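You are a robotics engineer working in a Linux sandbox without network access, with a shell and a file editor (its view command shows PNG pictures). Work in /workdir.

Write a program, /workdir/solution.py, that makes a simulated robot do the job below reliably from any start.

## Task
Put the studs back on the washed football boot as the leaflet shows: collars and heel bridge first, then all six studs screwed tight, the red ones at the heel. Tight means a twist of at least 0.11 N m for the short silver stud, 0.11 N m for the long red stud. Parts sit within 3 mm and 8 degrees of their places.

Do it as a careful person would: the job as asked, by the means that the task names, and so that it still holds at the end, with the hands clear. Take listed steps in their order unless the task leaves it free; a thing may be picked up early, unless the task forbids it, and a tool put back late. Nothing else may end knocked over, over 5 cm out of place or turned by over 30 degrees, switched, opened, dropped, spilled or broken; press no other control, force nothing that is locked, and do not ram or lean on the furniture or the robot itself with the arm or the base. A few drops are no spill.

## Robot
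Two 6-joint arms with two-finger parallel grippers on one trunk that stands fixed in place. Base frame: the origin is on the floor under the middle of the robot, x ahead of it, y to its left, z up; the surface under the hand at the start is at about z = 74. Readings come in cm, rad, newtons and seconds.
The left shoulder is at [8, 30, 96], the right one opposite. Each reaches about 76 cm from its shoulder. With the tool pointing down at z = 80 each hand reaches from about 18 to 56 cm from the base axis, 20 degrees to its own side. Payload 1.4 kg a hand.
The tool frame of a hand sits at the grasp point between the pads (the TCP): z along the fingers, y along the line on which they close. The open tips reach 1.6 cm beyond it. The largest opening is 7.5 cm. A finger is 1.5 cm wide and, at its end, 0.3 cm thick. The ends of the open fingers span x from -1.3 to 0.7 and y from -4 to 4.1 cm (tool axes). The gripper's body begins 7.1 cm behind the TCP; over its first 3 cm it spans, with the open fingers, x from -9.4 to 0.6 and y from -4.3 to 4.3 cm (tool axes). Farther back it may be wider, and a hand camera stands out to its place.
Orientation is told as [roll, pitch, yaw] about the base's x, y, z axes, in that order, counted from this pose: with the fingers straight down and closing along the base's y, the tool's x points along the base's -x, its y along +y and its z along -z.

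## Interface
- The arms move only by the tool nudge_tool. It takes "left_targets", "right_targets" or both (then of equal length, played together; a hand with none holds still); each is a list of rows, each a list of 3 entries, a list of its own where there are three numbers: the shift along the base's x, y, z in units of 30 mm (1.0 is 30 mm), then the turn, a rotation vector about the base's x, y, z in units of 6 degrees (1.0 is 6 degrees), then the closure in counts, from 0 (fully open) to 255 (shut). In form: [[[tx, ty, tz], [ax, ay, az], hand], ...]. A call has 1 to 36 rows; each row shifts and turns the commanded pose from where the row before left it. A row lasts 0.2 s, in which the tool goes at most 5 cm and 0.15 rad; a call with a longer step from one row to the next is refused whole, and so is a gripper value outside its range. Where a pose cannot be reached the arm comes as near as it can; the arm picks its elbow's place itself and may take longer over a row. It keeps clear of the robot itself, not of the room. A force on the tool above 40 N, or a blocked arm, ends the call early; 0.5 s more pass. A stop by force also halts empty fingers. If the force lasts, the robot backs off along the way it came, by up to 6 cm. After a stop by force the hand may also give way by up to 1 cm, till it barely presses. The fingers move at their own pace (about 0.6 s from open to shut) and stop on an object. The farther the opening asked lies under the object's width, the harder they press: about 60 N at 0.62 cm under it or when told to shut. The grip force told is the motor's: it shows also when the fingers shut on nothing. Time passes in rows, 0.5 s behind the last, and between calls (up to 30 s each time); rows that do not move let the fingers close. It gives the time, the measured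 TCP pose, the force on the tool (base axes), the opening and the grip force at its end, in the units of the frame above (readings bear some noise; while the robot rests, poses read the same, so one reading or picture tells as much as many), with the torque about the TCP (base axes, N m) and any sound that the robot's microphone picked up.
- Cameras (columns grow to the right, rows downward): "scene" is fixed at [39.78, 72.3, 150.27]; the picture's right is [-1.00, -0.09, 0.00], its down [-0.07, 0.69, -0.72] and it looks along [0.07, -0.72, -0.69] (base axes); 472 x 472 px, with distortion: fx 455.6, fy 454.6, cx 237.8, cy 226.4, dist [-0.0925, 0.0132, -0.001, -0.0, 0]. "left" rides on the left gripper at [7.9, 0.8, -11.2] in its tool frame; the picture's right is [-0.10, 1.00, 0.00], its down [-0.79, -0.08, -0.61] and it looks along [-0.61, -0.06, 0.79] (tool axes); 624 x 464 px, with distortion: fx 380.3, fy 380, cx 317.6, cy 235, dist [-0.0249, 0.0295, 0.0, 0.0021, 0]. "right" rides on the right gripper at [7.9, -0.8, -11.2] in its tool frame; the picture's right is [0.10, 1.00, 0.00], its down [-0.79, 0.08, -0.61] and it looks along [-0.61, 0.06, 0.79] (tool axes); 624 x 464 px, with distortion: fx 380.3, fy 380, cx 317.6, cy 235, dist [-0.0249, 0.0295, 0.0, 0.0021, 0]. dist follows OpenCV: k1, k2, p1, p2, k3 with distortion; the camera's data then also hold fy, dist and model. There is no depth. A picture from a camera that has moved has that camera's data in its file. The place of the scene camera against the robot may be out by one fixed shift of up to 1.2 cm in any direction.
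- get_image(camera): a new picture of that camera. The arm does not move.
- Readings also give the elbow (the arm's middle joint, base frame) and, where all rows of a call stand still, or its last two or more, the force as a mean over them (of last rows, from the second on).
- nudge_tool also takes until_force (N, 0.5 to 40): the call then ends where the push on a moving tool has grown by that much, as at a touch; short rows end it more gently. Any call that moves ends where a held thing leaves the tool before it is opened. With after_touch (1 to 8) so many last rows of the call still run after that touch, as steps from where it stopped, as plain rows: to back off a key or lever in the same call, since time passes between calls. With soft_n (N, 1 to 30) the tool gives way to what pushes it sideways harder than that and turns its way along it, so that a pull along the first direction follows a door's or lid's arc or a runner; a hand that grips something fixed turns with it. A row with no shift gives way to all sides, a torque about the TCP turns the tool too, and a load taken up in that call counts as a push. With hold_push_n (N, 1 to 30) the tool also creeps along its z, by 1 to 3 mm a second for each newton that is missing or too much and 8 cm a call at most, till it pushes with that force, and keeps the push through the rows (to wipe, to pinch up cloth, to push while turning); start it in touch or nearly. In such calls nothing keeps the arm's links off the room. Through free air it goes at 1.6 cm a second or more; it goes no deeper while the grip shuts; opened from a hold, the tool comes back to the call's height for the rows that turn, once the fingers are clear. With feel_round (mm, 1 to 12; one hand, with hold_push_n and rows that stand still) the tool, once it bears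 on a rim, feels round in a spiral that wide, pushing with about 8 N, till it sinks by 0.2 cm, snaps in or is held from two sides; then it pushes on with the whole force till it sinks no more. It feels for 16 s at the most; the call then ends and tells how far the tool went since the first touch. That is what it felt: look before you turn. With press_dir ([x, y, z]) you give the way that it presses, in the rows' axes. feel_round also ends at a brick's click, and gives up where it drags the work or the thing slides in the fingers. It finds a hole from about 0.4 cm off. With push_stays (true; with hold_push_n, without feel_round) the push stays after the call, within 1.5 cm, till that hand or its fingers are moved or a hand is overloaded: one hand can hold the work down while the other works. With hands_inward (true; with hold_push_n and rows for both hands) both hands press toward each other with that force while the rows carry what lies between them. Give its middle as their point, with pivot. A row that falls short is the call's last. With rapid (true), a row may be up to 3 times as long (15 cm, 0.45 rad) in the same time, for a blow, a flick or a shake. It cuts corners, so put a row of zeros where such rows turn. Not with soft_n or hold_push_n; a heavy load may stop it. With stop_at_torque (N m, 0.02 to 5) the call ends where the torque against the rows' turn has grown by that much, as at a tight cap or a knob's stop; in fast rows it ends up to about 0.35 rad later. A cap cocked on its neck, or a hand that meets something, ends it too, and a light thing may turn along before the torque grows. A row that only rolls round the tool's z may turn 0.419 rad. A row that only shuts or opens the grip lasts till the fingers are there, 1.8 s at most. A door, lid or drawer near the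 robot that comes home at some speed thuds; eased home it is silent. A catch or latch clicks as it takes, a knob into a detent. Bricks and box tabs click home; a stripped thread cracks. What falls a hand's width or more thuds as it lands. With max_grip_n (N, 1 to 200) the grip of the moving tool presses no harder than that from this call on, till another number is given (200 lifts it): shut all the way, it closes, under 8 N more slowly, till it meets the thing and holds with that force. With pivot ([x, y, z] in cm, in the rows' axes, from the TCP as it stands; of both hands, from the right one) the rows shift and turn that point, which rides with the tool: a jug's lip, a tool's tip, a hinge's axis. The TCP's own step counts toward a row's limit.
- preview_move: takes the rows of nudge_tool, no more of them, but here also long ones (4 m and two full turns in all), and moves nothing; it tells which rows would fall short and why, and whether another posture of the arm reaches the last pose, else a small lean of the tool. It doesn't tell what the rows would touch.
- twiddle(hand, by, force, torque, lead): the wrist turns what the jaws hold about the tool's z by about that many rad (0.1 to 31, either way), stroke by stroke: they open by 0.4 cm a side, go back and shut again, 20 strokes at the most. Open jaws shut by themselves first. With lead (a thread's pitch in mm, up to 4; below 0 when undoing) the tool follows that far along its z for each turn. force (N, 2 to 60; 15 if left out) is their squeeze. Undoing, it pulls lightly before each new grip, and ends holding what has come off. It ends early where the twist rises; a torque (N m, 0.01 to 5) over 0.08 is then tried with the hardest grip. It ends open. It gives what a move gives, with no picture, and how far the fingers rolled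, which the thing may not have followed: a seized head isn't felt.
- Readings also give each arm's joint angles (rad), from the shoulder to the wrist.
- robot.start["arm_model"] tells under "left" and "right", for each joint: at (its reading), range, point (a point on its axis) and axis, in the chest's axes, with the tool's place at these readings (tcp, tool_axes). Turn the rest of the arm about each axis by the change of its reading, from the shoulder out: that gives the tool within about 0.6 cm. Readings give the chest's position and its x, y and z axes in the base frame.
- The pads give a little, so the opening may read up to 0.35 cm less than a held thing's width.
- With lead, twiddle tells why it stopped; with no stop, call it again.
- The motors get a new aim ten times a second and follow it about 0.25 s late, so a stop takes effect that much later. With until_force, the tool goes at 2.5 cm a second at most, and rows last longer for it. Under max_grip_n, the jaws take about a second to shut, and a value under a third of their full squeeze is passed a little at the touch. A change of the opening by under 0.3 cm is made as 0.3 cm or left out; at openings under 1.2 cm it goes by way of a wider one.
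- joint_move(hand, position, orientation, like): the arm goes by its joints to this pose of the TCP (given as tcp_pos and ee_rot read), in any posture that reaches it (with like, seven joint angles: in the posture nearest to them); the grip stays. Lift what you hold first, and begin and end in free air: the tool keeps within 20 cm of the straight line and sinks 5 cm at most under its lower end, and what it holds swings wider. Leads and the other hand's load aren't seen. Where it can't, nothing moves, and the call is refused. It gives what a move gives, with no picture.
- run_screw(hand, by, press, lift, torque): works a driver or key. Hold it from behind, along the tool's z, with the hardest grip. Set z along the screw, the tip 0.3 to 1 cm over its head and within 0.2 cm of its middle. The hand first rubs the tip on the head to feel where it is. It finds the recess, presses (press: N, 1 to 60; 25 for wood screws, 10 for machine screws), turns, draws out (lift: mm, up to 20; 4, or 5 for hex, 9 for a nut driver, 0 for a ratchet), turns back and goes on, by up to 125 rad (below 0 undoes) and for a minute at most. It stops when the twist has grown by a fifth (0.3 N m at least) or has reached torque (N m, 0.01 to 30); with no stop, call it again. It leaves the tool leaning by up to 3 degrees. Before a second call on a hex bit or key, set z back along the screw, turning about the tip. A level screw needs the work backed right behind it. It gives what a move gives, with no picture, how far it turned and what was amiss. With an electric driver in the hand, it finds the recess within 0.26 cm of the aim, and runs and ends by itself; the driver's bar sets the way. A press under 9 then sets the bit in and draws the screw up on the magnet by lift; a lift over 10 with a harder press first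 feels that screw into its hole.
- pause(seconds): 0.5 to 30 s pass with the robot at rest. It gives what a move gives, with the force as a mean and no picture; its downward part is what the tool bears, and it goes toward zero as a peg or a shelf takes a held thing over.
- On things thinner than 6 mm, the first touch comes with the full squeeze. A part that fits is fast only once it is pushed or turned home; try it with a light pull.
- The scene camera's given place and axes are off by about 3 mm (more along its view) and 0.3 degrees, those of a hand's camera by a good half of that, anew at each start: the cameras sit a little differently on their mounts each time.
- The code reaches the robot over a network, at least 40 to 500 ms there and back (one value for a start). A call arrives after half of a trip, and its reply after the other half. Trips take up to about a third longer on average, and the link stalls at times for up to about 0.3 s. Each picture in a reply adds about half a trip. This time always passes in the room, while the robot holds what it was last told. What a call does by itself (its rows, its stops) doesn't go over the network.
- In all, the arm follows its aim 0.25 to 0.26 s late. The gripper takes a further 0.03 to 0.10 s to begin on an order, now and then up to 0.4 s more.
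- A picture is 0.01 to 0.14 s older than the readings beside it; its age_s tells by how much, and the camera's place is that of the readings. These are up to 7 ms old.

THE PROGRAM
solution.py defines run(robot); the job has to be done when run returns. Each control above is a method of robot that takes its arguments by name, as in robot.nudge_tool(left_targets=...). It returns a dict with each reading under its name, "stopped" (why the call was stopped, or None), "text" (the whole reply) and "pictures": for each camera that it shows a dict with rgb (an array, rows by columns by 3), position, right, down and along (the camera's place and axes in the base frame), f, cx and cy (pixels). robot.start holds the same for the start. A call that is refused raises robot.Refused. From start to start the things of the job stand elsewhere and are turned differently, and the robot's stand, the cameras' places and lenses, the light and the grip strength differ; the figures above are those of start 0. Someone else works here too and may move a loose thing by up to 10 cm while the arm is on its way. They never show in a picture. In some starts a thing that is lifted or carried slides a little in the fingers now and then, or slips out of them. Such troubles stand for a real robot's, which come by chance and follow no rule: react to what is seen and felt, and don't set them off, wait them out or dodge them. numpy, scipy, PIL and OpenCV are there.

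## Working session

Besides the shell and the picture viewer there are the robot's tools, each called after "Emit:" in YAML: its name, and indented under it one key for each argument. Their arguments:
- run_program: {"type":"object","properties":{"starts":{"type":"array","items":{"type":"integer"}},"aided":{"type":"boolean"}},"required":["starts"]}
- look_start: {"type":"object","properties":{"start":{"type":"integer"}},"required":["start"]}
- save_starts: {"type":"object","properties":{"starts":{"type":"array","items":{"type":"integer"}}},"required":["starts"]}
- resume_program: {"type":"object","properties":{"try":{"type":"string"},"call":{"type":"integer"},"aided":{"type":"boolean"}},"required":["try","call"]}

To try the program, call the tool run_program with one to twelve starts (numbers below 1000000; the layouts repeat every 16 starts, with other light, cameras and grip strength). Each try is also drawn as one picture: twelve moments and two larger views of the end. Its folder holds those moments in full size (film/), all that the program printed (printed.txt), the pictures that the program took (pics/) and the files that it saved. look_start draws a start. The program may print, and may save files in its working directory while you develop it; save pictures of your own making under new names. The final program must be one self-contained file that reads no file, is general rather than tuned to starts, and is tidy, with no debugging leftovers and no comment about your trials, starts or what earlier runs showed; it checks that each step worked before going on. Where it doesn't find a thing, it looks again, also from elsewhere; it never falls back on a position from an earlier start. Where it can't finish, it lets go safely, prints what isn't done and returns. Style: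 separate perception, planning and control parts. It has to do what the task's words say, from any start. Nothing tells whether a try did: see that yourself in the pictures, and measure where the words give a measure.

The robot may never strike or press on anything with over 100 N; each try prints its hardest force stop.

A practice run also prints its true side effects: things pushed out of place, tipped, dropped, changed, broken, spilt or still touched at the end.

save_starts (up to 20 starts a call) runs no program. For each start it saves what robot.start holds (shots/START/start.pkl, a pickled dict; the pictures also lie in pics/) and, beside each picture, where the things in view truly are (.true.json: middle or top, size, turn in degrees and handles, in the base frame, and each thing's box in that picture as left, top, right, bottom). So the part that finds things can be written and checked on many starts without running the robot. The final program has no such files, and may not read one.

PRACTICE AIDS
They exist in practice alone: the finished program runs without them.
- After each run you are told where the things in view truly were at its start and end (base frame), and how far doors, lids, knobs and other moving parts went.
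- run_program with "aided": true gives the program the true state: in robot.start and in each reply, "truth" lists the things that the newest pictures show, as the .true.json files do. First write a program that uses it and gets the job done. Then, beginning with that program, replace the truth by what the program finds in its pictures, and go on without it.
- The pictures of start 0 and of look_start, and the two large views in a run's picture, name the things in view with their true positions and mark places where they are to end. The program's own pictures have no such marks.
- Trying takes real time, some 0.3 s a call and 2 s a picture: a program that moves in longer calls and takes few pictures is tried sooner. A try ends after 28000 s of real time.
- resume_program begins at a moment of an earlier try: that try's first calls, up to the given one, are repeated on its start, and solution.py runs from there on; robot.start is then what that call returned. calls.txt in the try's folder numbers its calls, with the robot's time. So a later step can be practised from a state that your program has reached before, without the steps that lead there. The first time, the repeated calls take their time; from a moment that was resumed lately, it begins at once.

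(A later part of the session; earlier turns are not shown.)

```bash
cd /workdir; cat src/e_finding.py src/f_room.py
```

```text
# =============================================================================
# Perception: finding things
# =============================================================================

Patch = namedtuple("Patch", "middle bearing length width window own surround whole")
Sighting = namedtuple("Sighting", "kind place bearing")
SEEN_SIZES = {"collar": ((1.6, 2.8), (0.8, 2.8)), "red stud": ((1.2, 3.2), (0.9, 2.4)),
              "bridge": ((5.0, 7.2), (1.5, 3.0)), "silver stud": ((1.1, 3.4), (0.5, 2.6))}


class TopView:
    """A view redrawn from straight above on one level; clear marks the cells that nothing known hides."""

    def __init__(self, view, centre, half, scale, covers):
        self.scale, self.corner = scale, np.array(centre, float) - [half, half, 0]
        picture, camera, count = view.picture, view.camera.pose, int(2 * half)
        cells = (np.stack(np.meshgrid(np.arange(count), np.arange(count)), axis=-1) + 0.5) * scale - 0.5
        pixels = picture.project(camera, self.place(cells.reshape(-1, 2))).reshape(count, count, 2)
        pixels = cv2.resize(pixels.astype(np.float32), None, fx=scale, fy=scale)
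        self.eye = camera.p
        self.clear = cv2.remap(view.free(covers), pixels, None, cv2.INTER_NEAREST) > 0
        self.rgb = cv2.remap(picture.rgb, pixels, None, cv2.INTER_LINEAR)
        self.grey = self.rgb.mean(axis=2)

    def place(self, cells):
        cells = np.atleast_2d(cells)
        return self.corner + np.c_[(cells + 0.5) / self.scale, np.zeros(len(cells))]

    def cell(self, points):
        return (np.asarray(points)[..., :2] - self.corner[:2]) * self.scale - 0.5

    def blurred(self, image, sigma):
        return cv2.GaussianBlur(np.float32(image), (0, 0), sigma * self.scale)

    def typical(self, image, span):
        return cv2.medianBlur(np.clip(image, 0, 255).astype(np.uint8), int(span * self.scale) | 1).astype(np.float32)


def find_sockets(view):
    """The boot's pose, with the numbers and pixels of the brass sockets that show; None where it doesn't."""
    top = TopView(view, [45, 0, TABLE_Z + SEAT_HEIGHT + BOSS.middle[2]], 64, 5, ())
    red, green, blue = np.moveaxis(top.rgb, 2, 0)
    warmth = np.clip(red - blue - 5, 0, 60) * (top.clear & (red > green) & (green > blue))
    glint = top.blurred(warmth, 0.35) - top.blurred(warmth, 1.0)
    dark = top.typical(top.grey, 3.5) < 0.8 * np.median(view.picture.grey[view.picture.grey > 70])
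    rows, columns = np.nonzero((glint == ndimage.maximum_filter(glint, 9)) & (glint > 2) & dark & top.clear)
    order = np.argsort(-glint[rows, columns])[:24]
    places = top.place(np.c_[columns, rows][order])
    spots, pattern = places[:, 0] + 1j * places[:, 1], SOCKETS[:, 0] + 1j * SOCKETS[:, 1]
    sole = box(np.linspace(-2, 2, 5), np.linspace(-20, 1, 22), (0,))
    plain = np.float32(top.clear & (top.grey < 1.4 * top.typical(top.grey, 3.5) + 5) & dark)
    best, result = 0.0, None
    for (i, j), (a, b) in itertools.product(itertools.permutations(range(len(spots)), 2),
                                            ((0, 5), (1, 4), (0, 3), (1, 2), (2, 5), (3, 4))):
        turn = (spots[j] - spots[i]) / (pattern[b] - pattern[a])
        if not 0.82 < abs(turn) < 1.22:
            continue
        origin = spots[i] - turn * pattern[a]
        gaps = np.abs(origin + turn * pattern[:, None] - spots)
        seen = gaps.min(axis=1) < 0.8
        score = np.sum(1.2 - gaps.min(axis=1)[seen])
        if seen.sum() >= 4 and score > best:
            pose = Pose([origin.real, origin.imag, TABLE_Z + SEAT_HEIGHT], rot_z(np.angle(turn)))
            cells = top.cell(Pose(pose.p, abs(turn) * pose.R).apply(sole))
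            if sample(plain, cells).mean() > 0.9 * max(sample(np.float32(top.clear), cells).mean(), 0.4):
                pixels = view.picture.project(view.camera.pose, places[gaps.argmin(axis=1)[seen]])
                best, result = score, (pose, np.flatnonzero(seen), pixels)
    return result


def find_leaflet(view, near, covers):
    """The pose of the leaflet that stands behind a point, told by its print, and a score up to 1."""
    picture, camera, free = view.picture, view.camera.pose, view.free(covers)
    blur = 0.7 * picture.focal[0] / (np.linalg.norm(camera.p - near) + 20)
    light = cv2.GaussianBlur(picture.grey * free, (0, 0), blur) / (cv2.GaussianBlur(np.float32(free), (0, 0), blur) + 1e-3)

    def poses(guesses):
        return [Pose([*near[:2], TABLE_Z], rot_z(yaw)) @ Pose([behind, aside, 0]) for yaw, behind, aside in guesses]

    def scores(guesses):
        pixels = picture.project(camera, np.vstack([pose.apply(PAGE_POINTS) for pose in poses(guesses)]))
        u, v = np.rint(np.clip(pixels, 0, picture.size - 1)).astype(int).T.reshape(2, len(guesses), -1)
        seen = free[v, u].astype(float)
        count = seen.sum(axis=1, keepdims=True) + 1e-6
        a, b = ((x - np.sum(x * seen, axis=1, keepdims=True) / count) * seen for x in (light[v, u], PAGE_SHADES))
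        likeness = np.sum(a * b, axis=1) / np.sqrt(np.sum(a * a, axis=1) * np.sum(b * b, axis=1) + 1e-6)
        return likeness * np.minimum(count[:, 0] / 170, 1)

    step = np.array([5 * DEG, 2.0, 2.0])
    guesses = box(bearing(near) + step[0] * np.arange(-9, 10), np.arange(6, 31, 2), np.arange(-24, 25, 2))
    for _ in range(4):
        step = step / 2
        best = guesses[np.argsort(-scores(guesses))[:4]]
        guesses = (best[:, None] + box(*[(-1, 0, 1)] * 3) * step).reshape(-1, 3)
    return poses(best)[0], scores(best)[0]


def patches(top, mask, least):
    """Connected patches of a mask: middle, bearing, length, width and the patch's own cells and surround."""
    count, labels, stats, _ = cv2.connectedComponentsWithStats(np.uint8(mask))
    pad = int(1.5 * top.scale)
    for k in range(1, count):
        left, up, wide, high, area = stats[k]
        if area >= least * top.scale**2 and max(wide, high) < 25 * top.scale:
            window = np.s_[max(up - pad, 0):up + high + pad, max(left - pad, 0):left + wide + pad]
            own = ndimage.binary_fill_holes(labels[window] == k)
            rows, columns = np.nonzero(own)
            points = top.place(np.c_[columns + window[1].start, rows + window[0].start])
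            spreads, axes = np.linalg.eigh(np.cov(points[:, :2].T))
            width, length = np.ptp(points[:, :2] @ axes, axis=0) + 1 / top.scale
            away = ndimage.distance_transform_edt(~own) / top.scale
            yield Patch(points.mean(axis=0), bearing(axes[:, 1]), length, width, window, own,
                        (away > 0.6) & (away < 1.4), top.clear[window][away < 0.4].mean())


def find_block(view, near, reach, covers):
    """The pose of the wooden block, where most of it shows."""
    top = TopView(view, [*near[:2], TABLE_Z + BLOCK_HEIGHT * 0.6], reach + 8, 4, covers)
    red, green, blue = np.moveaxis(top.rgb, 2, 0)
    wood = np.uint8(top.clear & (red - blue > 0.25 * (red + 20)) & (red > 1.1 * green))
    wood = cv2.morphologyEx(wood, cv2.MORPH_CLOSE, np.ones((7, 7), np.uint8))
    best = None
    for patch in patches(top, wood, 70):
        _, (a, b), angle = cv2.minAreaRect(cv2.findNonZero(np.uint8(patch.own)))
        length, width = max(a, b) / top.scale, min(a, b) / top.scale
        if 11.5 < length < 17.5 and 7.2 < width < 12 and level_gap(patch.middle, near) < reach:
            best = Pose([*patch.middle[:2], TABLE_Z], rot_z(angle * DEG + (a < b) * np.pi / 2))
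    return best


def stud_at(view, free, hole):
    """What stands in a hole of the block: a kind of stud or "nothing"; None where the view doesn't tell."""
    pixels = view.picture.project(view.camera.pose, hole + lathe((0.25, 0.7), (0.25, 0.9), (0.1, 1.0), sides=6))
    if sample(free, pixels).min() < 1:
        return None
    red, wood = (sample(view.picture.colour(hue)[0], pixels).mean() for hue in ("red", "wood"))
    return "red stud" if red > 0.5 else "nothing" if wood > 0.8 else "silver stud"


def find_parts(view, near, reach, covers):
    """Sightings (kind, place, bearing) of the small parts that lie on the table."""
    top = TopView(view, [*near[:2], TABLE_Z + 0.6], reach + 6, 6, covers)
    if not top.clear.any():
        return []
    red, green, blue = np.moveaxis(top.rgb, 2, 0)
    table = np.median(top.grey[top.clear])
    ground = top.typical(np.where(top.clear, top.grey, table), 7)
    contrast = np.log((top.grey + 10) / (ground + 10)) * top.clear
    colourful = np.ptp(top.rgb, axis=2) > 0.25 * (top.grey + 20)
    bare = top.clear & ~colourful & (np.abs(contrast) < 0.15) & (np.abs(np.log((ground + 1) / table)) < 0.6)
    close = np.ones((5, 5), np.uint8)
    masks = {"collar": (green - blue > 0.3 * (green + 20)) & (green > 0.72 * red),
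             "red stud": red - green > 0.4 * (red + 20),
             "bridge": (contrast > 0.17) & ~colourful,
             "silver stud": (np.abs(contrast) > 0.17) & ~colourful}
    sightings = []
    for kind, mask in masks.items():
        lengths, widths = SEEN_SIZES[kind]
        for patch in patches(top, cv2.morphologyEx(np.uint8(mask & top.clear), cv2.MORPH_CLOSE, close), 0.4):
            smear = 1.2 * level_gap(patch.middle, top.eye) / (top.eye[2] - TABLE_Z)
            fits = lengths[0] < patch.length < lengths[1] + smear and widths[0] < patch.width < widths[1] + smear / 2
            alone = bare[patch.window][patch.surround].sum() / max(top.clear[patch.window][patch.surround].sum(), 1)
            glints = kind != "silver stud" or contrast[patch.window][patch.own].max() > 0.25
            if (fits and glints and patch.whole > (0.7 if kind == "collar" else 0.97) and alone > (0.7 if kind in STUD_FACETS else 0.35)
                    and level_gap(patch.middle, near) < reach and smear < 2.6
                    and all(level_gap(patch.middle, other.place) > (3.2 if other.kind == "bridge" else 1.8) for other in sightings)):
                sightings.append(Sighting(kind, patch.middle * [1, 1, 0] + TABLE_Z * UP, patch.bearing))
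    return sightings


def shade_stud(view, kind, pose, corner, size):
    """A stud as the view would show it in light from above, on a square of pixels."""
    image, camera = np.zeros((size, size), np.float32), view.camera.pose
    eye = pose.local(camera.p)
    for k in (0, 1, 2) if eye[2] > 0 else (2, 1, 0):
        hull = STUD_FACETS[kind][k]
        corners = np.int32(np.rint(8 * (view.picture.project(camera, pose.apply(hull.points)) - corner)))
        front = hull.equations @ [*eye, 1] > 0
        shades = np.maximum(hull.equations[:, :3] @ pose.R[2], 0) + (kind == "red stud" and k > 0)
        for triangle, shade in zip(hull.simplices[front], shades[front]):
            cv2.fillConvexPoly(image, corners[triangle], shade, shift=3)
    return image


def match_stud(view, kind, place, yaws):
    """A stud that lies near a place: its likeness up to 1, the yaw of its head, and the pixel of its hexagon."""
    picture, camera = view.picture, view.camera.pose
    scale = picture.focal[0] / np.linalg.norm(place - camera.p)
    pixel, half, reach = np.rint(picture.project(camera, place)), int(1.8 * scale), int(1.2 * scale)

    def detail(image):
        return cv2.GaussianBlur(image, (0, 0), max(0.04 * scale, 0.5)) - cv2.GaussianBlur(image, (0, 0), 0.14 * scale)

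    light = np.log(picture.grey + 20) + (kind == "red stud") * picture.colour("red")[0]
    window = cv2.getRectSubPix(np.tanh(detail(light) / 0.1) * view.free([]), (2 * (half + reach) + 1,) * 2, tuple(pixel[0]))
    trials = []
    for yaw, roll in itertools.product(yaws, np.arange(0, 60, 15) * DEG):
        shaded = shade_stud(view, kind, resting(kind, place, yaw) @ Pose(R=rot_z(roll)), pixel - half, 2 * half + 1)
        shift, score = peak(cv2.matchTemplate(window, detail(shaded), cv2.TM_CCOEFF_NORMED))
        trials.append((score, yaw, picture.project(camera, place) + shift))
    return max(trials, key=lambda trial: trial[0])

# =============================================================================
# Perception: what stands where
# =============================================================================

class Part(Thing):
    """A collar, bridge or stud; its holder is a hand, the block, the boot, or None on the table."""

    def __init__(self, belief, kind, pose, spread, holder=None):
        super().__init__(belief, pose, spread, [(shape, place) for shape, place in SHAPES[kind]], holder)
        self.kind, self.tight = kind, False

    def rest(self, place, yaw, spread):
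        """It lies on the table, at about this place."""
        self.put(resting(self.kind, place, yaw), [spread, spread, 0, 0, 0, 0.15 * (self.kind == "bridge")])

    @property
    def middle(self):
        return self.pose.apply(self.parts[0][0].middle)


class Room:
    """All that has been found so far."""

    def __init__(self, belief):
        self.belief = belief
        self.platform = Thing(belief, Pose(), np.zeros(6), [(PLATFORM, Pose())])
        self.boot = self.leaflet = self.block = None
        self.leaflet_score, self.parts, self.oriented, self.dismissed = 0.0, [], set(), []

    def things(self):
        return [thing for thing in (self.platform, self.boot, self.leaflet, self.block) if thing] + self.parts

    def held_by(self, holder):
        return [part for part in self.parts if part.holder is holder]

    def loose(self, kind):
        return [part for part in self.parts if part.kind == kind and part.holder in (None, self.block)]

    def fitted(self, kind, socket):
        """The part of this kind that is on a socket of the boot, or None."""
        return next((part for part in self.held_by(self.boot)
                     if part.kind == kind and level_gap(part.local.p, socket) < 1), None)

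    def forget(self, part):
        self.parts = [other for other in self.parts if other is not part]

    def study(self, view):
        """Take in whatever a wide view shows."""
        self.spot_boot(view)
        if self.boot:
            self.spot_leaflet(view)
            self.spot_block(view)
            self.spot_parts(view)

    def spot_boot(self, view):
        """Find the boot by its sockets, or, once a camera has done so, follow their outlines."""
        if view.camera in self.oriented:
            self.fit_boot(view)
            return
        found = find_sockets(view)
        if not found:
            return
        pose, numbers, pixels = found
        boot = self.boot or Thing(self.belief, pose, [5, 5, 0.2, 0, 0, 0.2],
                                  [(BOSS, Pose(socket)) for socket in SOCKETS] + [(BOOT, Pose())])
        prior = self.belief.mean.copy(), self.belief.cov.copy()
        view.tie(boot, SOCKETS[numbers] + BOSS.middle, pixels)
        if sum(share > 0.5 for share in view.fit(boot)[boot]) < 3:
            self.belief.mean, self.belief.cov = prior
        else:
            self.boot = boot
            self.oriented.add(view.camera)

    def fit_boot(self, view, *others):
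        return view.fit(self.boot, *self.held_by(self.boot), *others)

    def spot_leaflet(self, view):
        if self.leaflet_score < 0.9 or view.camera.holder is None:
            pose, score = find_leaflet(view, self.boot.pose.apply(BOOT_MIDDLE), [self.boot])
            if score > np.clip(self.leaflet_score, 0.7, 0.9):
                self.leaflet, self.leaflet_score = Thing(self.belief, pose, np.zeros(6), [(LEAFLET, Pose())]), score

    def spot_block(self, view):
        pose = find_block(view, self.boot.pose.apply(BOOT_MIDDLE), 50, [self.platform, self.boot, self.leaflet])
        if not pose:
            return False
        if not (self.block and level_gap(pose.p, self.block.pose.p) < 2.5 and view.fit(self.block)[self.block]):
            self.parts = [part for part in self.parts if not self.block or part.holder is not self.block]
            self.block = Thing(self.belief, pose, [1, 1, 0, 0, 0, 0.12], [(BLOCK, Pose())])
            if not view.fit(self.block)[self.block]:
                return False
        self.read_holes(view)
        return True

    def read_holes(self, view):
        """Note which kind of stud stands in each of the block's holes."""
        free = view.free([self.platform, self.boot, self.leaflet])
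        for hole in BLOCK_HOLES:
            kind = stud_at(view, free, self.block.pose.apply(hole))
            known = [part for part in self.held_by(self.block) if level_gap(part.local.p, hole) < 1]
            if kind and [part.kind for part in known] != [kind]:
                self.parts = [part for part in self.parts if part not in known]
                if kind in SHAPES:
                    self.parts.append(Part(self.belief, kind, Pose(hole), [0.03] * 3 + [0] * 3, self.block))

    def spot_parts(self, view):
        """Note the parts that lie on the table; gives those that this view shows."""
        covers = [thing for thing in self.things() if thing not in self.held_by(None)]
        seen = []
        for sighting in find_parts(view, self.boot.pose.apply(BOOT_MIDDLE), 56, covers):
            if any(kind == sighting.kind and level_gap(place, sighting.place) < 1.5 for kind, place in self.dismissed):
                continue
            known = [part for part in self.held_by(None) if part.kind == sighting.kind and part not in seen
                     and level_gap(part.pose.p, sighting.place) < 3.5]
            part = min(known, key=lambda part: level_gap(part.pose.p, sighting.place), default=None)
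            if not part:
                part = Part(self.belief, sighting.kind, Pose(), np.zeros(6))
                self.parts.append(part)
            part.rest(sighting.place, sighting.bearing, 0.6)
            seen.append(part)
        return seen

    def refit(self, view, part, doubt=20 * DEG):
        """Fit a resting part, whose heading may be out by the doubt; tells whether it is there."""
        if part.holder:
            shares = view.fit(part.holder, *self.held_by(part.holder))
            return bool(shares[part.holder] or shares[part])
        if part.kind not in STUD_FACETS:
            return bool(view.fit(part)[part])
        yaws = bearing(part.pose.R[:, 2]) + np.arange(-doubt, doubt, 8 * DEG)
        score, yaw, pixel = match_stud(view, part.kind, part.pose.apply(HEX_MIDDLE), yaws)
        if score > 0.3:
            part.nominal = part.nominal.turned(rot_z(yaw - bearing(part.pose.R[:, 2])), part.nominal.apply(HEX_MIDDLE))
            view.tie(part, [HEX_MIDDLE], pixel, noise=1.5)
        return score > 0.3
```

```bash
cd /workdir; cat src/g_planning.py src/h_arm.py
```

```text
# =============================================================================
# Planning: grips, viewpoints and routes
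# =============================================================================

Grip = namedtuple("Grip", "tool width merit")        # the tool's pose in the frame of the part
Transfer = namedtuple("Transfer", "score arm part grip goal")
TIP_LIFT = 0.25
OPEN_BY = 1.7
HEX_WIDTH = 1.4


def lying(pose):
    return pose.R[2, 2] < 0.5


def on_table(pose):
    return pose.p[2] < TABLE_Z + 1.5


def grips_for(kind, pose, exact):
    """The ways to take a part that rests like this; exact ones leave no doubt how it lies in the fingers."""
    frame, best_tilt, tilts = Pose(), 33, (15, 25, 33, 40, 45, 50, 53)
    if kind == "collar":
        spots = [((0, 0), 0, 2.1, 0.0)]
    elif kind == "bridge":
        spots = [((-0.2, 0), yaw, 1.2, -0.01 * abs(yaw)) for yaw in ((0,) if exact else (0, -15, 15))]
        if not exact:
            spots += [((-2, 0), yaw, 2.1, -0.1 - 0.005 * abs(yaw)) for yaw in (0, -15, 15, -30, 30)]
            spots += [((0, 0), 90, 6.0, -0.35)]
    elif lying(pose):
        frame = resting(kind, (0, 0), 0).inverse().shifted([-TABLE_Z, 0, 0])
        spots = [((0.12, 0), 0, HEX_WIDTH, -0.2)]
        if exact:
            best_tilt, tilts = -10, (-26, -18, -10, -3)
        else:
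            length = np.ptp(np.vstack([hull.points for hull in STUD_FACETS[kind]])[:, 2])
            spots += [((0, 0), 180, HEX_WIDTH, -0.2)]
            spots += [((length / 2 - SHANK_LENGTH - HEX_MIDDLE[2], 0), yaw, length, -0.5) for yaw in (90, -90)]
    else:
        spots = [((0, 0), 0, HEX_WIDTH, 0.0)]
    if not exact:
        tilts += (0, -15, -30)
    return [Grip(frame @ pinch([*spot, TIP_LIFT], yaw * DEG, tilt * DEG), width, merit - 0.004 * abs(tilt - best_tilt))
            for spot, yaw, width, merit in spots for tilt in tilts]


def like_poses(kind, pose):
    """The poses in which a part looks as it does in this one."""
    turns = np.arange(0, 360, 360 if lying(pose) else 180 if kind == "bridge" else 10) * DEG
    return [Pose(pose.p, pose.R @ rot_z(turn)) for turn in turns]


def load_spheres(part):
    xs = (-2, 0, 2) if part.kind == "bridge" else (0,)
    return np.c_[part.local.apply([[x, 0, 0.3] for x in xs]), np.full(len(xs), 1.2)]


def off_radial(arm, pose):
    """The angle by which the hand is turned from the arm's own direction."""
    return wrap(bearing(pose.R[:, 1]) - np.pi / 2 - bearing(pose.p - arm.model.base))


class Planner:
    """Plans for the room as it is believed to be now; the ignored things are no obstacles."""

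    def __init__(self, room, *ignored):
        self.room = room
        things = [thing for thing in room.things() if not isinstance(thing.holder, Hand)]
        self.solids = [solid for thing in things if thing not in ignored for solid in thing.solids()]

    def gaps(self, spheres):
        """Each sphere's distance from the nearest obstacle."""
        flat = spheres.reshape(-1, 4)
        gaps = flat[:, 2] - TABLE_Z
        for shape, pose in self.solids:
            local = pose.local(flat[:, :3])
            near = np.linalg.norm(local - shape.middle, axis=1) < shape.radius + 4 + flat[:, 3]
            if near.any():
                gaps[near] = np.minimum(gaps[near], shape.distance(local[near]))
        return (gaps - flat[:, 3]).reshape(spheres.shape[:-1])

    def comfort(self, arm, pose, width, room=0.0):
        """1 where the arm takes the pose with ease and keeps clear, below 0 where it can't."""
        if arm.model.ease(arm.model.solve(pose)) < -0.4:
            return -1.0
        q = arm.hand.joints_for(pose)
        ease = arm.model.ease(q)
        if ease <= 0:
            return ease
        spheres = arm.hand.body(q, hand_spheres(width))
        wanted = np.minimum(0.35 + 0.08 * np.linalg.norm(spheres[:, :3] - pose.apply(FINGER_END), axis=1), 2.5)
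        return min(1.0, ease, np.min((self.gaps(spheres) - room) / wanted))

    def stance(self, arm, kind, pose, grip):
        """The best of the tool's poses with this grip on a part at this pose, and its score."""
        best = (-1.0, None)
        for tool in sorted((like @ grip.tool for like in like_poses(kind, pose)), key=lambda t: abs(off_radial(arm, t))):
            cost = 0.1 * abs(off_radial(arm, tool))
            if 1 - cost <= best[0]:
                break
            comfort = self.comfort(arm, tool, grip.width + OPEN_BY)
            if comfort > 0 and comfort - cost > best[0]:
                best = (comfort - cost, tool)
        return best

    def transfer(self, arms, part, start, goal, least=0.0):
        """The best way to bring a part from one pose to another with one grip, or None."""
        best, grips = None, grips_for(part.kind, start, exact=not on_table(goal))
        for arm, grip in itertools.product(arms, sorted(grips, key=lambda grip: -grip.merit)):
            score = 1.0
            for pose in (start, goal):
                if score + grip.merit > (best.score if best else -1) and score > least:
                    score = min(score, self.stance(arm, part.kind, pose, grip)[0])
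            if score > least and score + grip.merit > (best.score if best else -1):
                best = Transfer(score + grip.merit, arm, part, grip, goal)
        return best

    def free_spots(self, kind):
        """Poses in which a part can rest on the open table in front of the boot."""
        boot = self.room.boot.pose
        for x, y in itertools.product((-15, -21, -27), (-9, 3, -21, 15)):
            place = boot.apply([x, y, 0])
            if self.gaps(np.array([[*place[:2], TABLE_Z + 9, 0], [*place[:2], TABLE_Z + 5, 0]])).min() > 4.9:
                for yaw in range(0, {"collar": 30, "bridge": 180}.get(kind, 360), 30):
                    yield resting(kind, place, yaw * DEG)

    def detour(self, arms, part, goal):
        """A first transfer to a spot on the table from which a second one reaches the goal, or None."""
        best = (0.0, None)
        for spot in self.free_spots(part.kind) if part.holder is None else ():
            second = self.transfer(arms, part, spot, goal)
            first = second and second.score + 1 > best[0] and self.transfer(arms, part, part.pose, spot)
            if first and min(first.score, second.score) + 1 > best[0]:
                best = (min(first.score, second.score) + 1, first)
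            if best[0] > 1.7:
                break
        return best[1]

    def in_sight(self, eye, point):
        return not any(shape.blocks(pose.local(eye), pose.local([point]), 0.3)[0]
                       for shape, pose in self.solids if shape.radius > 10)

    def viewpoint(self, arm, point, distance, turn=0.0, tilt=15 * DEG):
        """A pose from which the hand's camera sees the point below the fingers, and its score."""
        best = (0.0, None)
        choices = box(np.arange(-80, 81, 20) * DEG, np.arange(0, 51, 10) * DEG, distance * np.array([1, 1.2, 1.5, 2]))
        costs = np.abs(choices - [turn, tilt, distance]) @ [0.25, 0.3, 0.5 / distance]
        for cost, (yaw, lean, reach) in zip(np.sort(costs), choices[np.argsort(costs)]):
            if 2 - cost <= best[0]:
                break
            R = tool_rotation(bearing(point - arm.model.base) + yaw, lean)
            eye = point - reach * R @ [-0.4, 0, 0.917]
            pose = Pose(eye - R @ arm.mount.p, R)
            comfort = self.comfort(arm, pose, 7.5, room=2.5) if self.in_sight(eye, point) else -1
            if comfort > 0 and 1 + comfort - cost > best[0]:
                best = (1 + comfort - cost, pose)
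        return best

    def sweep(self, arm, point, width):
        """The best stroke round an upright axis through a point: score, tilt, first and last yaw."""
        best = (0.0, None, None, None)
        yaws = bearing(point - arm.model.base) + np.arange(-75, 76, 7.5) * DEG
        for tilt in np.array([33, 40, 46, 52, 58]) * DEG:
            comfort = np.array([self.comfort(arm, pinch(point, yaw, tilt), width) for yaw in yaws])
            for steps, gain in ((16, 1.0), (14, 0.9), (8, 0.55), (6, 0.45), (4, 0.1), (2, 0.02)):
                worst = np.lib.stride_tricks.sliding_window_view(comfort, steps + 1).min(axis=1)
                scores = gain * np.minimum(worst / 0.6, 1) * (1 - 0.01 * np.abs(np.arange(len(worst)) + steps / 2 - 10))
                k = scores.argmax()
                if scores[k] * (1 - 0.1 * tilt) > best[0]:
                    best = (scores[k] * (1 - 0.1 * tilt), tilt, yaws[k + steps], yaws[k])
        return best

    def stopovers(self, arm, q):
        """Postures above, behind and beside a given one, for getting to it or away from it."""
        pose, swing = arm.model.forward(q), rot_z(q[0])
        shifts = [[-back, 0, lift] for lift in (4, 9, 16, 24) for back in (0, 5, 12, 22)]
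        shifts += [[-back, aside, lift] for back, lift in ((0, 2), (6, 8)) for aside in (-5, 5)] + [[-6, 0, 1.5]]
        poses = [pose.shifted(swing @ shift) for shift in shifts]
        poses += [Pose(arm.model.base + swing @ [out, 0, 5], tool_rotation(q[0], tilt * DEG)) for out, tilt in ((22, 8), (36, 25))]
        return [q] + [q for q in map(arm.model.solve, poses) if arm.model.ease(q) > 0.3]

    def route(self, arm, goal, spheres):
        """Postures that lead the hand, given as spheres, to a pose; None where there is no clear way."""
        ends = [arm.hand.q, arm.hand.joints_for(goal)]
        bodies = [arm.hand.body(q, spheres) for q in ends]
        end_gaps = [self.gaps(body) for body in bodies]
        known = {}

        def clear(a, b, margin):
            """Whether a leg keeps the margin, which sets in gradually from the route's ends."""
            key = (a.tobytes(), b.tobytes())
            if key not in known:
                path = np.array([arm.hand.body(q, spheres) for q in np.linspace(a, b, int(length(a, b) / 2.5) + 2)])
                known[key] = self.gaps(path), [np.linalg.norm((path - body)[..., :3], axis=2) for body in bodies]
            gaps, ways = known[key]
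            wanted = np.minimum(*[gap - 0.3 + 0.1 * margin * way for gap, way in zip(end_gaps, ways)])
            return np.all(gaps >= np.minimum(wanted, margin))

        def length(a, b):
            return np.linalg.norm((a - b) * [50, 45, 35, 22, 18, 9])

        ways = [(ends[0], a, b, ends[1]) for a, b in itertools.product(*[self.stopovers(arm, q) for q in ends])]
        ways.sort(key=lambda way: sum(length(a, b) + 5 * (a is not b) for a, b in zip(way, way[1:])))
        for margin, way in itertools.product((2.5, 1.6, 0.9), ways):
            if clear(*way[:2], margin) and clear(*way[2:], margin) and clear(*way[1:3], margin):
                return [b for a, b in zip(way, way[1:]) if a is not b]
        return None

# =============================================================================
# Control: one arm
# =============================================================================

SHUT = 255


class Mishap(Exception):
    """A step did not work."""


class Slip(Mishap):
    """What a hand held has left its fingers."""


def closure_for(width):
    return int(round(np.clip(SHUT * (1 - width / 7.5), 0, SHUT)))


def straight_path(start, end, step=2.5):
    twist = start.twist_to(end)
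    count = int(max(np.linalg.norm(twist[:3]) / step, np.linalg.norm(twist[3:]) / 0.145)) + 1
    return [start.twisted(twist * k / count) for k in range(1, count + 1)]


def joint_path(model, q_start, q_end, step=3.5):
    poses = [model.forward(q_start + (q_end - q_start) * k / 12) for k in range(13)]
    twists = np.array([a.twist_to(b) for a, b in zip(poses, poses[1:])])
    count = int(12 * max(np.linalg.norm(twists[:, :3], axis=1).max() / step,
                         np.linalg.norm(twists[:, 3:], axis=1).max() / 0.125)) + 1
    return [model.forward(q_start + (q_end - q_start) * k / count) for k in range(1, count + 1)]


class Arm:
    """Moves one tool to true poses; aim is the pose that the motors were last told."""

    def __init__(self, rig, side):
        self.rig, self.side, self.model = rig, side, ARMS[side]
        self.hand = Hand(rig.belief, side)
        self.hand.read(rig.robot.start)
        self.aim, self.closure = self.hand.reading, closure_for(self.hand.width)
        self.mount = self.hand.reading.inverse() @ Picture(rig.robot.start["pictures"][side]).told
        self.camera = Thing(rig.belief, self.mount, [0.2] * 3 + [0.002] * 3, holder=self.hand)
        self.gripper = Thing(rig.belief, Pose(), np.zeros(6), holder=self.hand)

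    def play(self, aims, **options):
        """One call with aims as rows; gives why it stopped, if it did."""
        rows = []
        for aim in aims:
            step = self.aim.twist_to(aim)
            rows.append([list(step[:3] / 3), list(step[3:] / (6 * DEG)), self.closure])
            self.aim = aim
        reply = self.rig.robot.nudge_tool(**{self.side + "_targets": rows}, **options)
        self.rig.absorb(reply)
        if reply["stopped"] or "out of reach" in reply["text"]:
            self.aim = self.hand.reading
        return reply["stopped"]

    def send(self, aims, closure=None):
        """Go through aims; where a held thing only shifts in the fingers, grip it again and go on."""
        self.closure = self.closure if closure is None else closure
        aims, shifts = [self.model.attainable(aim) for aim in aims], 0
        while aims:
            aims = [aim for leg in zip([self.aim, *aims], aims) for aim in straight_path(*leg, step=4.5)]
            stop = self.play(aims[:36])
            if stop and "left the tool" in stop and shifts < 5:
                row = int(re.search(r"\d+", stop)[0]) if "row" in stop else len(aims[:36])
                self.play([self.aim])
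                aims, shifts = aims[row - 1:], shifts + 1
            elif stop:
                raise Mishap(f"the {self.side} arm stopped: {stop}")
            else:
                aims = aims[36:]
            if self.closure == SHUT and not self.holding:
                raise Slip(f"the {self.side} hand is empty")

    @property
    def holding(self):
        return self.closure == SHUT and self.hand.width > 0.25

    def swing(self, q, closure=None):
        self.send(joint_path(self.model, self.model.solve(self.aim), q), closure)

    def shift(self, shift, step=2.5):
        self.send(straight_path(self.aim, self.aim.shifted(shift), step))

    def open(self, width):
        self.send([self.aim], closure_for(width))

    def shut(self, force):
        self.closure = SHUT
        if self.play([self.aim], max_grip_n=force):
            self.play([self.aim])
        return self.hand.width

    def trim(self, miss):
        """Move the aim by a twist, and on through the swing joint's play."""
        lever = np.cross(UP, self.hand.pose.p - self.model.base)
        aside = miss[:3] @ lever / np.linalg.norm(lever)
        play = lever * (self.hand.slack + np.sign(aside) * self.hand.PLAY) * (abs(aside) > 0.04)
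        self.send(straight_path(self.aim, self.aim.twisted(miss + np.r_[play, 0, 0, 0]), 1.5))

    def settle(self, pose, level=0.1, height=0.15, tries=5):
        """Trim the aim till the tool rests at the pose, in spite of friction and play."""
        for k in range(tries):
            miss = self.hand.pose.twist_to(pose)
            if np.hypot(*miss[:2]) < level and abs(miss[2]) < height:
                break
            self.trim(miss * [1, 1, 1, 0.6, 0.6, 0.6] * (1 if k < 2 else 0.7))

    @property
    def ahead(self):
        return np.cross(self.hand.pose.R[:, 1], UP)

    @property
    def lag(self):
        """How far the tool stays above its aim; it grows with what the tool presses on."""
        return self.hand.reading.p[2] - self.aim.p[2]

    def lower(self, pose, free, beyond=0.4):
        """Go down toward a pose till the tool bears on something; steer only while more than free above it."""
        sunk = 1.0
        while self.lag < (0.75 if sunk < 0.1 else 1.5) and self.hand.pose.p[2] > pose.p[2] - beyond:
            before = self.hand.pose.p
            steer = 0.7 * (pose.p - before) if before[2] - pose.p[2] > free else -0.08 * self.ahead * (self.lag > 0.3)
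            self.trim(np.r_[steer[:2], -0.25, 0, 0, 0])
            sunk = before[2] - self.hand.pose.p[2]

    def wiggle(self, size):
        """Let the aim circle once, so that what bears on a rim may slip in."""
        ahead, turns = self.ahead, np.linspace(0, 3 * np.pi, 13)
        self.send([self.aim.shifted(size * (np.sin(t) * ahead + 0.7 * np.cos(t) * np.cross(UP, ahead))) for t in turns]
                  + [self.aim])

    def relax(self):
        """Take back what the aim presses by."""
        self.shift((self.hand.reading.p - self.aim.p) * 0.7)


class Rig:
    """Both arms and all cameras."""

    def __init__(self, robot):
        self.robot, self.belief = robot, Belief()
        self.arms = [Arm(self, side) for side in SIDES]
        self.room = Room(self.belief)
        self.scene = Thing(self.belief, Picture(robot.start["pictures"]["scene"]).told, [0.7] * 3 + [0.005] * 3)

    def absorb(self, reply):
        for arm in self.arms:
            arm.hand.read(reply)

    def look(self, arm=None, reply=None):
        """A view from a hand's camera, or from the scene camera."""
        name = arm.side if arm else "scene"
        picture = Picture((reply or self.robot.get_image(camera=name))["pictures"][name])
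        if arm:
            arm.hand.move_to(picture.told @ arm.mount.inverse())
            arm.gripper.parts = gripper_parts(arm.hand.width)
        spheres = np.vstack([other.hand.body(other.hand.q, hand_spheres(other.hand.width))
                             for other in self.arms if other is not arm])
        return View(picture, arm.camera if arm else self.scene, self.room, [arm.gripper] if arm else [], spheres)
```

```bash
cd /workdir; cat src/i_skills.py src/j_job.py
```

```text
# =============================================================================
# Control: going about and looking
# =============================================================================

class Scout:
    """Takes the arms, one at a time, to where they are needed, and looks for things."""

    def __init__(self, rig):
        self.rig, self.room, self.arms = rig, rig.room, rig.arms
        self.working = None

    def ready_arms(self):
        return [arm for arm in self.arms if arm.camera in self.room.oriented]

    def lookout(self, arm, outward, reach=20, height=100, tilt=4):
        """A pose high up and close to the arm's base, turned outward from straight ahead."""
        yaw = np.sign(arm.model.base[1]) * outward * DEG
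        return Pose(arm.model.base * [1, 1, 0] + reach * heading(yaw) + height * UP, tool_rotation(yaw, tilt * DEG))

    def travel(self, arm, pose, width=None):
        """Go to a pose by a clear route, with the other arm out of the way."""
        if self.working is not arm:
            self.park()
        self.working = arm
        spheres = np.vstack([hand_spheres(max(arm.hand.width, width or 0))]
                            + [load_spheres(part) for part in self.room.held_by(arm.hand)])
        route = Planner(self.room).route(arm, pose, spheres)
        if route is None:
            raise Mishap(f"no clear way for the {arm.side} arm")
        for q in route:
            arm.swing(q, closure_for(width) if width and q is route[-1] else None)

    def park(self):
        if self.working:
            self.travel(self.working, self.lookout(self.working, 55))
        self.working = None

    def look_at(self, point, distance, arms=None, **style):
        """A view of a point from whichever hand gets the best one; None where neither does."""
        planner = Planner(self.room)
        choices = [(*planner.viewpoint(arm, point, distance, **style), arm) for arm in arms or self.arms]
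        _, pose, arm = max(choices, key=lambda choice: choice[0] + 0.2 * (choice[2] is self.working and choice[0] > 0))
        if pose is None:
            return None
        self.travel(arm, pose, 7.5)
        return self.rig.look(arm)

    def overview(self):
        self.park()
        self.room.study(self.rig.look())

    def get_ready(self):
        """Find the boot, and let each hand learn its errors from it."""
        for arm in self.arms:
            self.rig.look(arm, self.rig.robot.start).fit(arm.gripper)
        self.room.study(self.rig.look(None, self.rig.robot.start))
        for arm in self.arms:
            arm.shift(9 * UP)
            arm.swing(arm.model.solve(self.lookout(arm, 55)))
        self.overview()
        for arm, outward in itertools.product(self.arms, (-25, 0, -50, 25)):
            if not self.room.boot:
                self.travel(arm, self.lookout(arm, outward, 26, 106, 18))
                self.room.study(self.rig.look(arm))
        if not self.room.boot:
            raise Mishap("the boot is nowhere to be seen")
        for arm in reversed(self.arms):
            for turn, tilt, distance in ((0, 20, 30), (-35, 40, 24), (35, 40, 24)):
                view = self.look_at(self.room.boot.pose.apply(BOOT_MIDDLE), distance, [arm], turn=turn * DEG, tilt=tilt * DEG)
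                if view:
                    view.fit(arm.gripper)
                    self.room.spot_boot(view)
                    self.room.spot_leaflet(view)
        if not self.ready_arms():
            raise Mishap("no hand gets a good look at the boot")
        self.search(lambda: self.room.block, self.room.boot.pose.apply([0, -35, 0]))

    def search(self, found, near):
        """Look over the table, outward from a point, till what is wanted has been found; gives that."""
        self.overview()
        middle = self.room.boot.pose.apply(BOOT_MIDDLE)
        points = [point for point in box((27, 41, 55, 69), np.arange(-63, 64, 18), (TABLE_Z,))
                  if level_gap(point, middle) < 50]
        result = found()
        for point in sorted([near * [1, 1, 0] + TABLE_Z * UP, *points], key=lambda point: level_gap(point, near)):
            view = not result and self.look_at(point, 32)
            if view:
                self.room.study(view)
                result = found()
        return result

    def sight(self, part, arm):
        """Look at where a part should be; tells whether it is still there."""
        place = part.holder.pose.apply([0, 0, BLOCK_HEIGHT + 0.5]) if part.holder else part.middle
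        view = self.look_at(place, 27, [arm])
        if not view:
            return True
        self.room.spot_block(view)
        if not part.holder:
            self.room.spot_parts(view)
        if part in self.room.parts and self.room.refit(view, part, np.pi):
            return True
        self.room.forget(part)
        self.room.dismissed.append((part.kind, place))
        return False

    def inspect(self):
        """Look over the sole, and forget the parts that are no longer where they were put."""
        doubtful = [part for part in self.room.held_by(self.room.boot) if part.parts[0][0].hue]
        for turn in (0, -40, 40):
            if doubtful:
                place = np.mean([part.middle for part in doubtful], axis=0)
                view = self.look_at(place, 26, self.ready_arms(), turn=turn * DEG)
                shares = self.room.fit_boot(view or self.rig.look())
                doubtful = [part for part in doubtful if not shares[part]]
        for part in doubtful:
            self.room.forget(part)


# =============================================================================
# Control: taking, seating and screwing
# =============================================================================

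CARRY_FORCE = 35
SCREW_FORCE = 30
SCREW_OPENING = 2.9
SCREW_HEIGHT = 1.25             # of the fingers' ends above the pad
FREE_TURNS, MOST_TURNS = 5, 11  # before a stud can be tight, and after which it must be
STUD_START = 1.5                # of a stud's head above the pad, before it is turned


class Fitter:
    def __init__(self, scout):
        self.scout, self.rig, self.room = scout, scout.rig, scout.room

    def take(self, arm, part, grip):
        tool = Planner(self.room, part).stance(arm, part.kind, part.pose, grip)[1]
        if tool is None:
            raise Mishap(f"the {part.kind} is out of reach")
        offset = part.pose.inverse() @ tool

        def over(height):
            return (part.pose @ offset).shifted(height * UP)

        self.scout.travel(arm, over(3.5), grip.width + OPEN_BY)
        if not self.room.refit(self.rig.look(arm), part):
            self.room.forget(part)
            raise Mishap(f"the {part.kind} is not where it was")
        arm.settle(over(1.9), 0.3, 0.5)
        arm.settle(over(0.6), 0.25, 0.4)
        self.room.refit(self.rig.look(arm), part, 8 * DEG)
        arm.settle(over(0))
        width = arm.shut(CARRY_FORCE)
        if abs(width - grip.width) > 0.4:
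            self.room.forget(part)
            raise Mishap(f"the fingers missed the {part.kind}")
        part.hand_to(arm.hand)
        R = rot_exp(np.cross(part.local.R @ offset.R[:, 1], [0, 1, 0])) @ part.local.R
        centred = Pose(part.local.p * [1, 0, 1] - R @ offset.p * [0, 1, 0], R)
        part.put(centred, [0.05, 0.02, 0.05, 0.01, 0.02, 0.01], arm.hand)
        arm.shift(2.5 * UP, step=0.6)

    def check_hold(self, arm, part):
        """Look where the hand is, whether it still holds a part, and whether that has slid."""
        if arm.hand.width < 0.8:
            raise Mishap(f"the {part.kind} has slipped out")
        view = self.rig.look(arm)
        self.room.fit_boot(view)
        if part.parts[0][0].hue and view.agreement(part) < 0.35:
            part.loosen([0.3, 0.02, 0.3, 0.02, 0.15, 0.02])
            view.fit(part)

    def bring(self, arm, part, goal, clearance):
        """Hold a part just above its goal, given as a function; gives the tool's pose for a shift from that goal."""
        grip = Grip(part.local.inverse(), arm.hand.width, 0)
        tool = Planner(self.room).stance(arm, part.kind, goal(), grip)[1]
        if tool is None:
            raise Mishap(f"the place for the {part.kind} is out of reach")
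        turn = rot_z(bearing((goal().inverse() @ tool @ part.local).R[:, 0]))

        def over(shift):
            return (goal() @ Pose(R=turn)).shifted(shift) @ part.local.inverse()

        self.scout.travel(arm, over((clearance + 3) * UP))
        self.check_hold(arm, part)
        arm.settle(over((clearance + 0.8) * UP), 0.2, 0.3)
        self.check_hold(arm, part)
        return over

    def press_home(self, arm, part, over, clearance):
        """Lower a part onto its goal; where it lands on a rim, wiggle it, and then try beside it."""
        for forward, left in ((0, 0), (-0.3, 0), (0.3, 0), (0, 0.25), (0, -0.25), (-0.6, 0), (0.6, 0)):
            shift = forward * arm.ahead + left * np.cross(UP, arm.ahead)
            arm.settle(over(shift + (clearance + 0.4) * UP), 0.1, 0.3)
            arm.lower(over(shift), clearance + 0.1)
            if arm.hand.pose.p[2] - over(shift).p[2] > 0.15:
                arm.wiggle(0.4)
                arm.lower(over(shift), 9)
                self.check_hold(arm, part)
            if arm.hand.pose.p[2] - over(shift).p[2] < 0.27:
                return
            arm.relax()
            arm.shift(0.8 * UP)
        raise Mishap(f"the {part.kind} does not go home")

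    def let_go(self, arm, part, holder):
        arm.relax()
        part.hand_to(holder)
        arm.open(arm.hand.width + OPEN_BY)
        arm.shift(3 * UP, step=1.0)

    def set_down(self, arm, part, spot):
        over = self.bring(arm, part, lambda: spot, 0.3)
        arm.lower(over(0 * UP), 0.3, beyond=1.0)
        self.let_go(arm, part, None)
        part.rest(part.pose.p, bearing(spot.R[:, 1]) - np.pi / 2, 0.4)

    def free_hand(self, arm):
        """Get a hand empty and into free air; what it still holds is laid on the table."""
        if not arm.holding:
            for part in self.room.held_by(arm.hand):
                self.room.forget(part)
        elif not self.room.held_by(arm.hand):
            arm.open(arm.hand.width + OPEN_BY)
        arm.send([arm.aim.shifted(3 * UP)], arm.closure if arm.holding else closure_for(max(arm.hand.width, 1.0)))
        for part in self.room.held_by(arm.hand):
            planner, grip = Planner(self.room), Grip(part.local.inverse(), arm.hand.width, 0)
            spots = list(planner.free_spots(part.kind))
            if part.kind in STUD_FACETS:
                spots += [Pose([*spot.p[:2], TABLE_Z + SHANK_LENGTH]) for spot in spots[::12]]
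            self.set_down(arm, part, max(spots, key=lambda spot: planner.stance(arm, part.kind, spot, grip)[0]))

    def seat(self, arm, part, place):
        """Put a collar or the bridge on its sockets."""
        boot = self.room.boot
        over = self.bring(arm, part, lambda: boot.pose @ place, 0.5)
        self.press_home(arm, part, over, 0.5)
        self.let_go(arm, part, boot)
        part.put(place, [0.3] * 3 + [0.02] * 3, boot)
        view = part.kind == "bridge" and self.scout.look_at(part.middle, 20, [arm], turn=-40 * DEG, tilt=25 * DEG)
        shares = self.room.fit_boot(view or self.rig.look(arm))
        miss = part.local.p - place.p
        if not shares[part] or np.linalg.norm(miss) > 0.35:
            self.room.forget(part)
            raise Mishap(f"the {part.kind} does not sit right")
        part.put(place, [0.03, 0.03, 0.02, 0, 0, 0], boot)

    def start_stud(self, arm, part, socket):
        """Set a stud into its socket and give it a first twist."""
        boot = self.room.boot
        place = Pose(socket + STUD_START * UP)
        over = self.bring(arm, part, lambda: boot.pose @ place, 0.6)
        self.press_home(arm, part, over, 0.6)
        arm.relax()
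        axis, planner, aims = boot.pose.apply(socket), Planner(self.room), []
        arm.shift(-0.25 * UP)
        for k in range(1, 13):
            turn = rot_z(-5 * k * DEG)
            if planner.comfort(arm, arm.hand.pose.turned(turn, axis), SCREW_OPENING) < 0.2:
                break
            aims.append(arm.aim.turned(turn, axis + arm.hand.reading.p - arm.hand.pose.p))
        arm.send(aims)
        self.let_go(arm, part, boot)
        part.put(place, [0.03, 0.03, 0.2, 0, 0, 0], boot)


class Wrench:
    """Screws a started stud down, stroke by stroke, with the tilted hand swinging round the stud's axis."""

    def __init__(self, scout, part, socket):
        self.scout, self.rig, self.room, self.part, self.socket = scout, scout.rig, scout.room, part, socket
        planner, point = Planner(self.room, part), self.room.boot.pose.apply(socket) + SCREW_HEIGHT * UP
        choices = [(*planner.sweep(arm, point, SCREW_OPENING), arm) for arm in scout.ready_arms()]
        _, self.tilt, self.first, self.last, self.arm = max(
            choices, key=lambda choice: choice[0] * (1.1 if choice[4] is scout.working else 1))
        if self.tilt is None:
            raise Mishap(f"there is no room to turn the {part.kind}")

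    def at(self, yaw, lift=0.0):
        return pinch(self.room.boot.pose.apply(self.socket) + (SCREW_HEIGHT + lift) * UP, yaw, self.tilt)

    def arc(self, end, trim):
        """Swing to a yaw, while the aim's offset from the stud changes evenly to the trim."""
        hand = self.arm.hand
        start = end + wrap(bearing(self.arm.ahead) - end)
        offset = self.arm.aim.p - hand.reading_for(self.at(start)).p
        shares = np.linspace(0, 1, int(abs(end - start) / (7.6 * DEG)) + 2)[1:]
        self.arm.send([hand.reading_for(self.at(start + share * (end - start))).shifted(offset + share * (trim - offset))
                       for share in shares])

    def look(self):
        self.room.fit_boot(self.rig.look(self.arm))

    def grip(self):
        """Shut the jaws on the head, at another height where they meet the dome or the collar."""
        for lift in (0, -0.1, 0.1, -0.2, 0.2):
            self.arm.settle(self.at(self.first, lift), 0.22, 0.18)
            if 1.2 < self.arm.shut(SCREW_FORCE) < 1.6:
                return
            self.arm.open(SCREW_OPENING)
            self.look()
        self.room.forget(self.part)
        raise Mishap(f"the {self.part.kind} does not stand in its socket")

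    def stroke(self, steps):
        """Turn the head; gives how often its corners forced the jaws apart."""
        widths = [self.arm.hand.width]
        with contextlib.suppress(Slip):
            for yaw in np.linspace(self.first, self.last, steps + 1)[1:]:
                self.arc(yaw, -0.15 * UP)
                widths.append(self.arm.hand.width)
        self.arm.open(SCREW_OPENING)
        return len(find_peaks([*widths, 0], height=1.37, prominence=0.085)[0])

    def tighten(self):
        """Go on till the head stays put under the jaws, which takes about twice the twist that is asked."""
        arm, span = self.arm, self.first - self.last
        self.scout.travel(arm, self.at(self.last, 3.5), SCREW_OPENING)
        self.look()
        self.arc(self.first, 3.5 * UP)
        self.look()
        arm.settle(self.at(self.first, 0.6), 0.2, 0.3)
        rides, trim = 0, -0.2 * UP
        for count in range(int(MOST_TURNS * 2 * np.pi / span)):
            if count % 6 == 0:
                self.look()
            self.grip()
            running = count * span < FREE_TURNS * 2 * np.pi
            rides += self.stroke(1 if running else int(span / (20 * DEG) + 0.5)) * (not running)
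            if rides >= 2:
                arm.shift(3 * UP, step=1.0)
                self.part.put(Pose(self.socket + COLLAR_HEIGHT * UP), [0.03, 0.03, 0.05, 0, 0, 0], self.room.boot)
                self.part.tight = True
                return
            self.arc(self.first, trim)
            trim = np.clip(trim + 0.6 * (self.at(self.first).p - arm.hand.pose.p), -0.8, 0.8)
        raise Mishap(f"the {self.part.kind} does not get tight")

# =============================================================================
# The job
# =============================================================================

Step = namedtuple("Step", "kind socket")
FAR_ROW_FIRST = SOCKETS[[4, 2, 5, 3]]
STAGES = [[Step("collar", socket) for socket in FAR_ROW_FIRST] + [Step("bridge", np.zeros(3))],
          [Step("silver stud", socket) for socket in FAR_ROW_FIRST] + [Step("red stud", socket) for socket in SOCKETS[:2]]]
ATTEMPTS = 4


class Job:
    def __init__(self, robot):
        self.rig = Rig(robot)
        self.room, self.scout = self.rig.room, Scout(self.rig)
        self.fitter = Fitter(self.scout)

    def is_done(self, step):
        part = self.room.boot and self.room.fitted(*step)
        return bool(part) and (part.tight or step.kind not in STUD_FACETS)

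    def choose(self, parts, place):
        """The best next transfer of one of these parts toward a place on the boot, or None."""
        arms, goal = self.scout.ready_arms(), self.room.boot.pose @ place
        direct = filter(None, (Planner(self.room, part).transfer(arms, part, part.pose, goal, 0.15) for part in parts))
        detours = filter(None, (Planner(self.room, part).detour(arms, part, goal) for part in parts))
        return (max(direct, key=lambda transfer: transfer.score + 0.1 * (transfer.arm is self.scout.working), default=None)
                or next(detours, None))

    def fetch(self, kind, place):
        """Get a part into a hand, with a grip that can bring it to its place on the boot."""
        def best():
            return self.choose(self.room.loose(kind), place)

        near = self.room.boot.pose.apply(BOOT_MIDDLE)
        for _ in range(10):
            near = next((part.pose.p for part in self.room.loose(kind)), near)
            transfer = best() or self.scout.search(best, near)
            if not transfer:
                raise Mishap(f"no {kind} is to be seen within reach")
            near = transfer.part.pose.p
            transfer = self.scout.sight(transfer.part, transfer.arm) and self.choose([transfer.part], place)
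            if transfer:
                _, arm, part, grip, goal = transfer
                self.fitter.take(arm, part, grip)
                if not on_table(goal):
                    return arm, part
                self.fitter.set_down(arm, part, goal)
        raise Mishap(f"no {kind} could be taken")

    def do(self, step):
        kind, socket = step
        if kind not in STUD_FACETS:
            self.fitter.seat(*self.fetch(kind, Pose(socket)), Pose(socket))
            return
        if not self.room.fitted(kind, socket):
            self.fitter.start_stud(*self.fetch(kind, Pose(socket + STUD_START * UP)), socket)
        Wrench(self.scout, self.room.fitted(kind, socket), socket).tighten()

    def recover(self):
        self.room.dismissed.clear()
        if self.scout.working:
            self.fitter.free_hand(self.scout.working)
        self.scout.overview()

    def persist(self, action, *details):
        """Try an action till it works, recovering from each mishap; tells whether it did."""
        for attempt in range(ATTEMPTS):
            try:
                if attempt:
                    self.recover()
                action(*details)
                return True
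            except Mishap as mishap:
                print(f"Trouble: {mishap}.")
        return False

    def complete(self, stage):
        """Do a stage's steps and look the result over; tells whether all is in place."""
        for _ in range(2):
            if not all(self.is_done(step) or self.persist(self.do, step) for step in stage):
                return False
            self.persist(self.scout.inspect)
            if all(map(self.is_done, stage)):
                return True
        return False

    def work(self):
        finished = (self.scout.ready_arms() or self.persist(self.scout.get_ready)) and all(map(self.complete, STAGES))
        self.persist(self.scout.park if finished else self.recover)
        left = Counter(step.kind for stage in STAGES for step in stage if not self.is_done(step))
        if left:
            print("Not done:", ", ".join(f"{count} x {kind}" for kind, count in left.items()))
```

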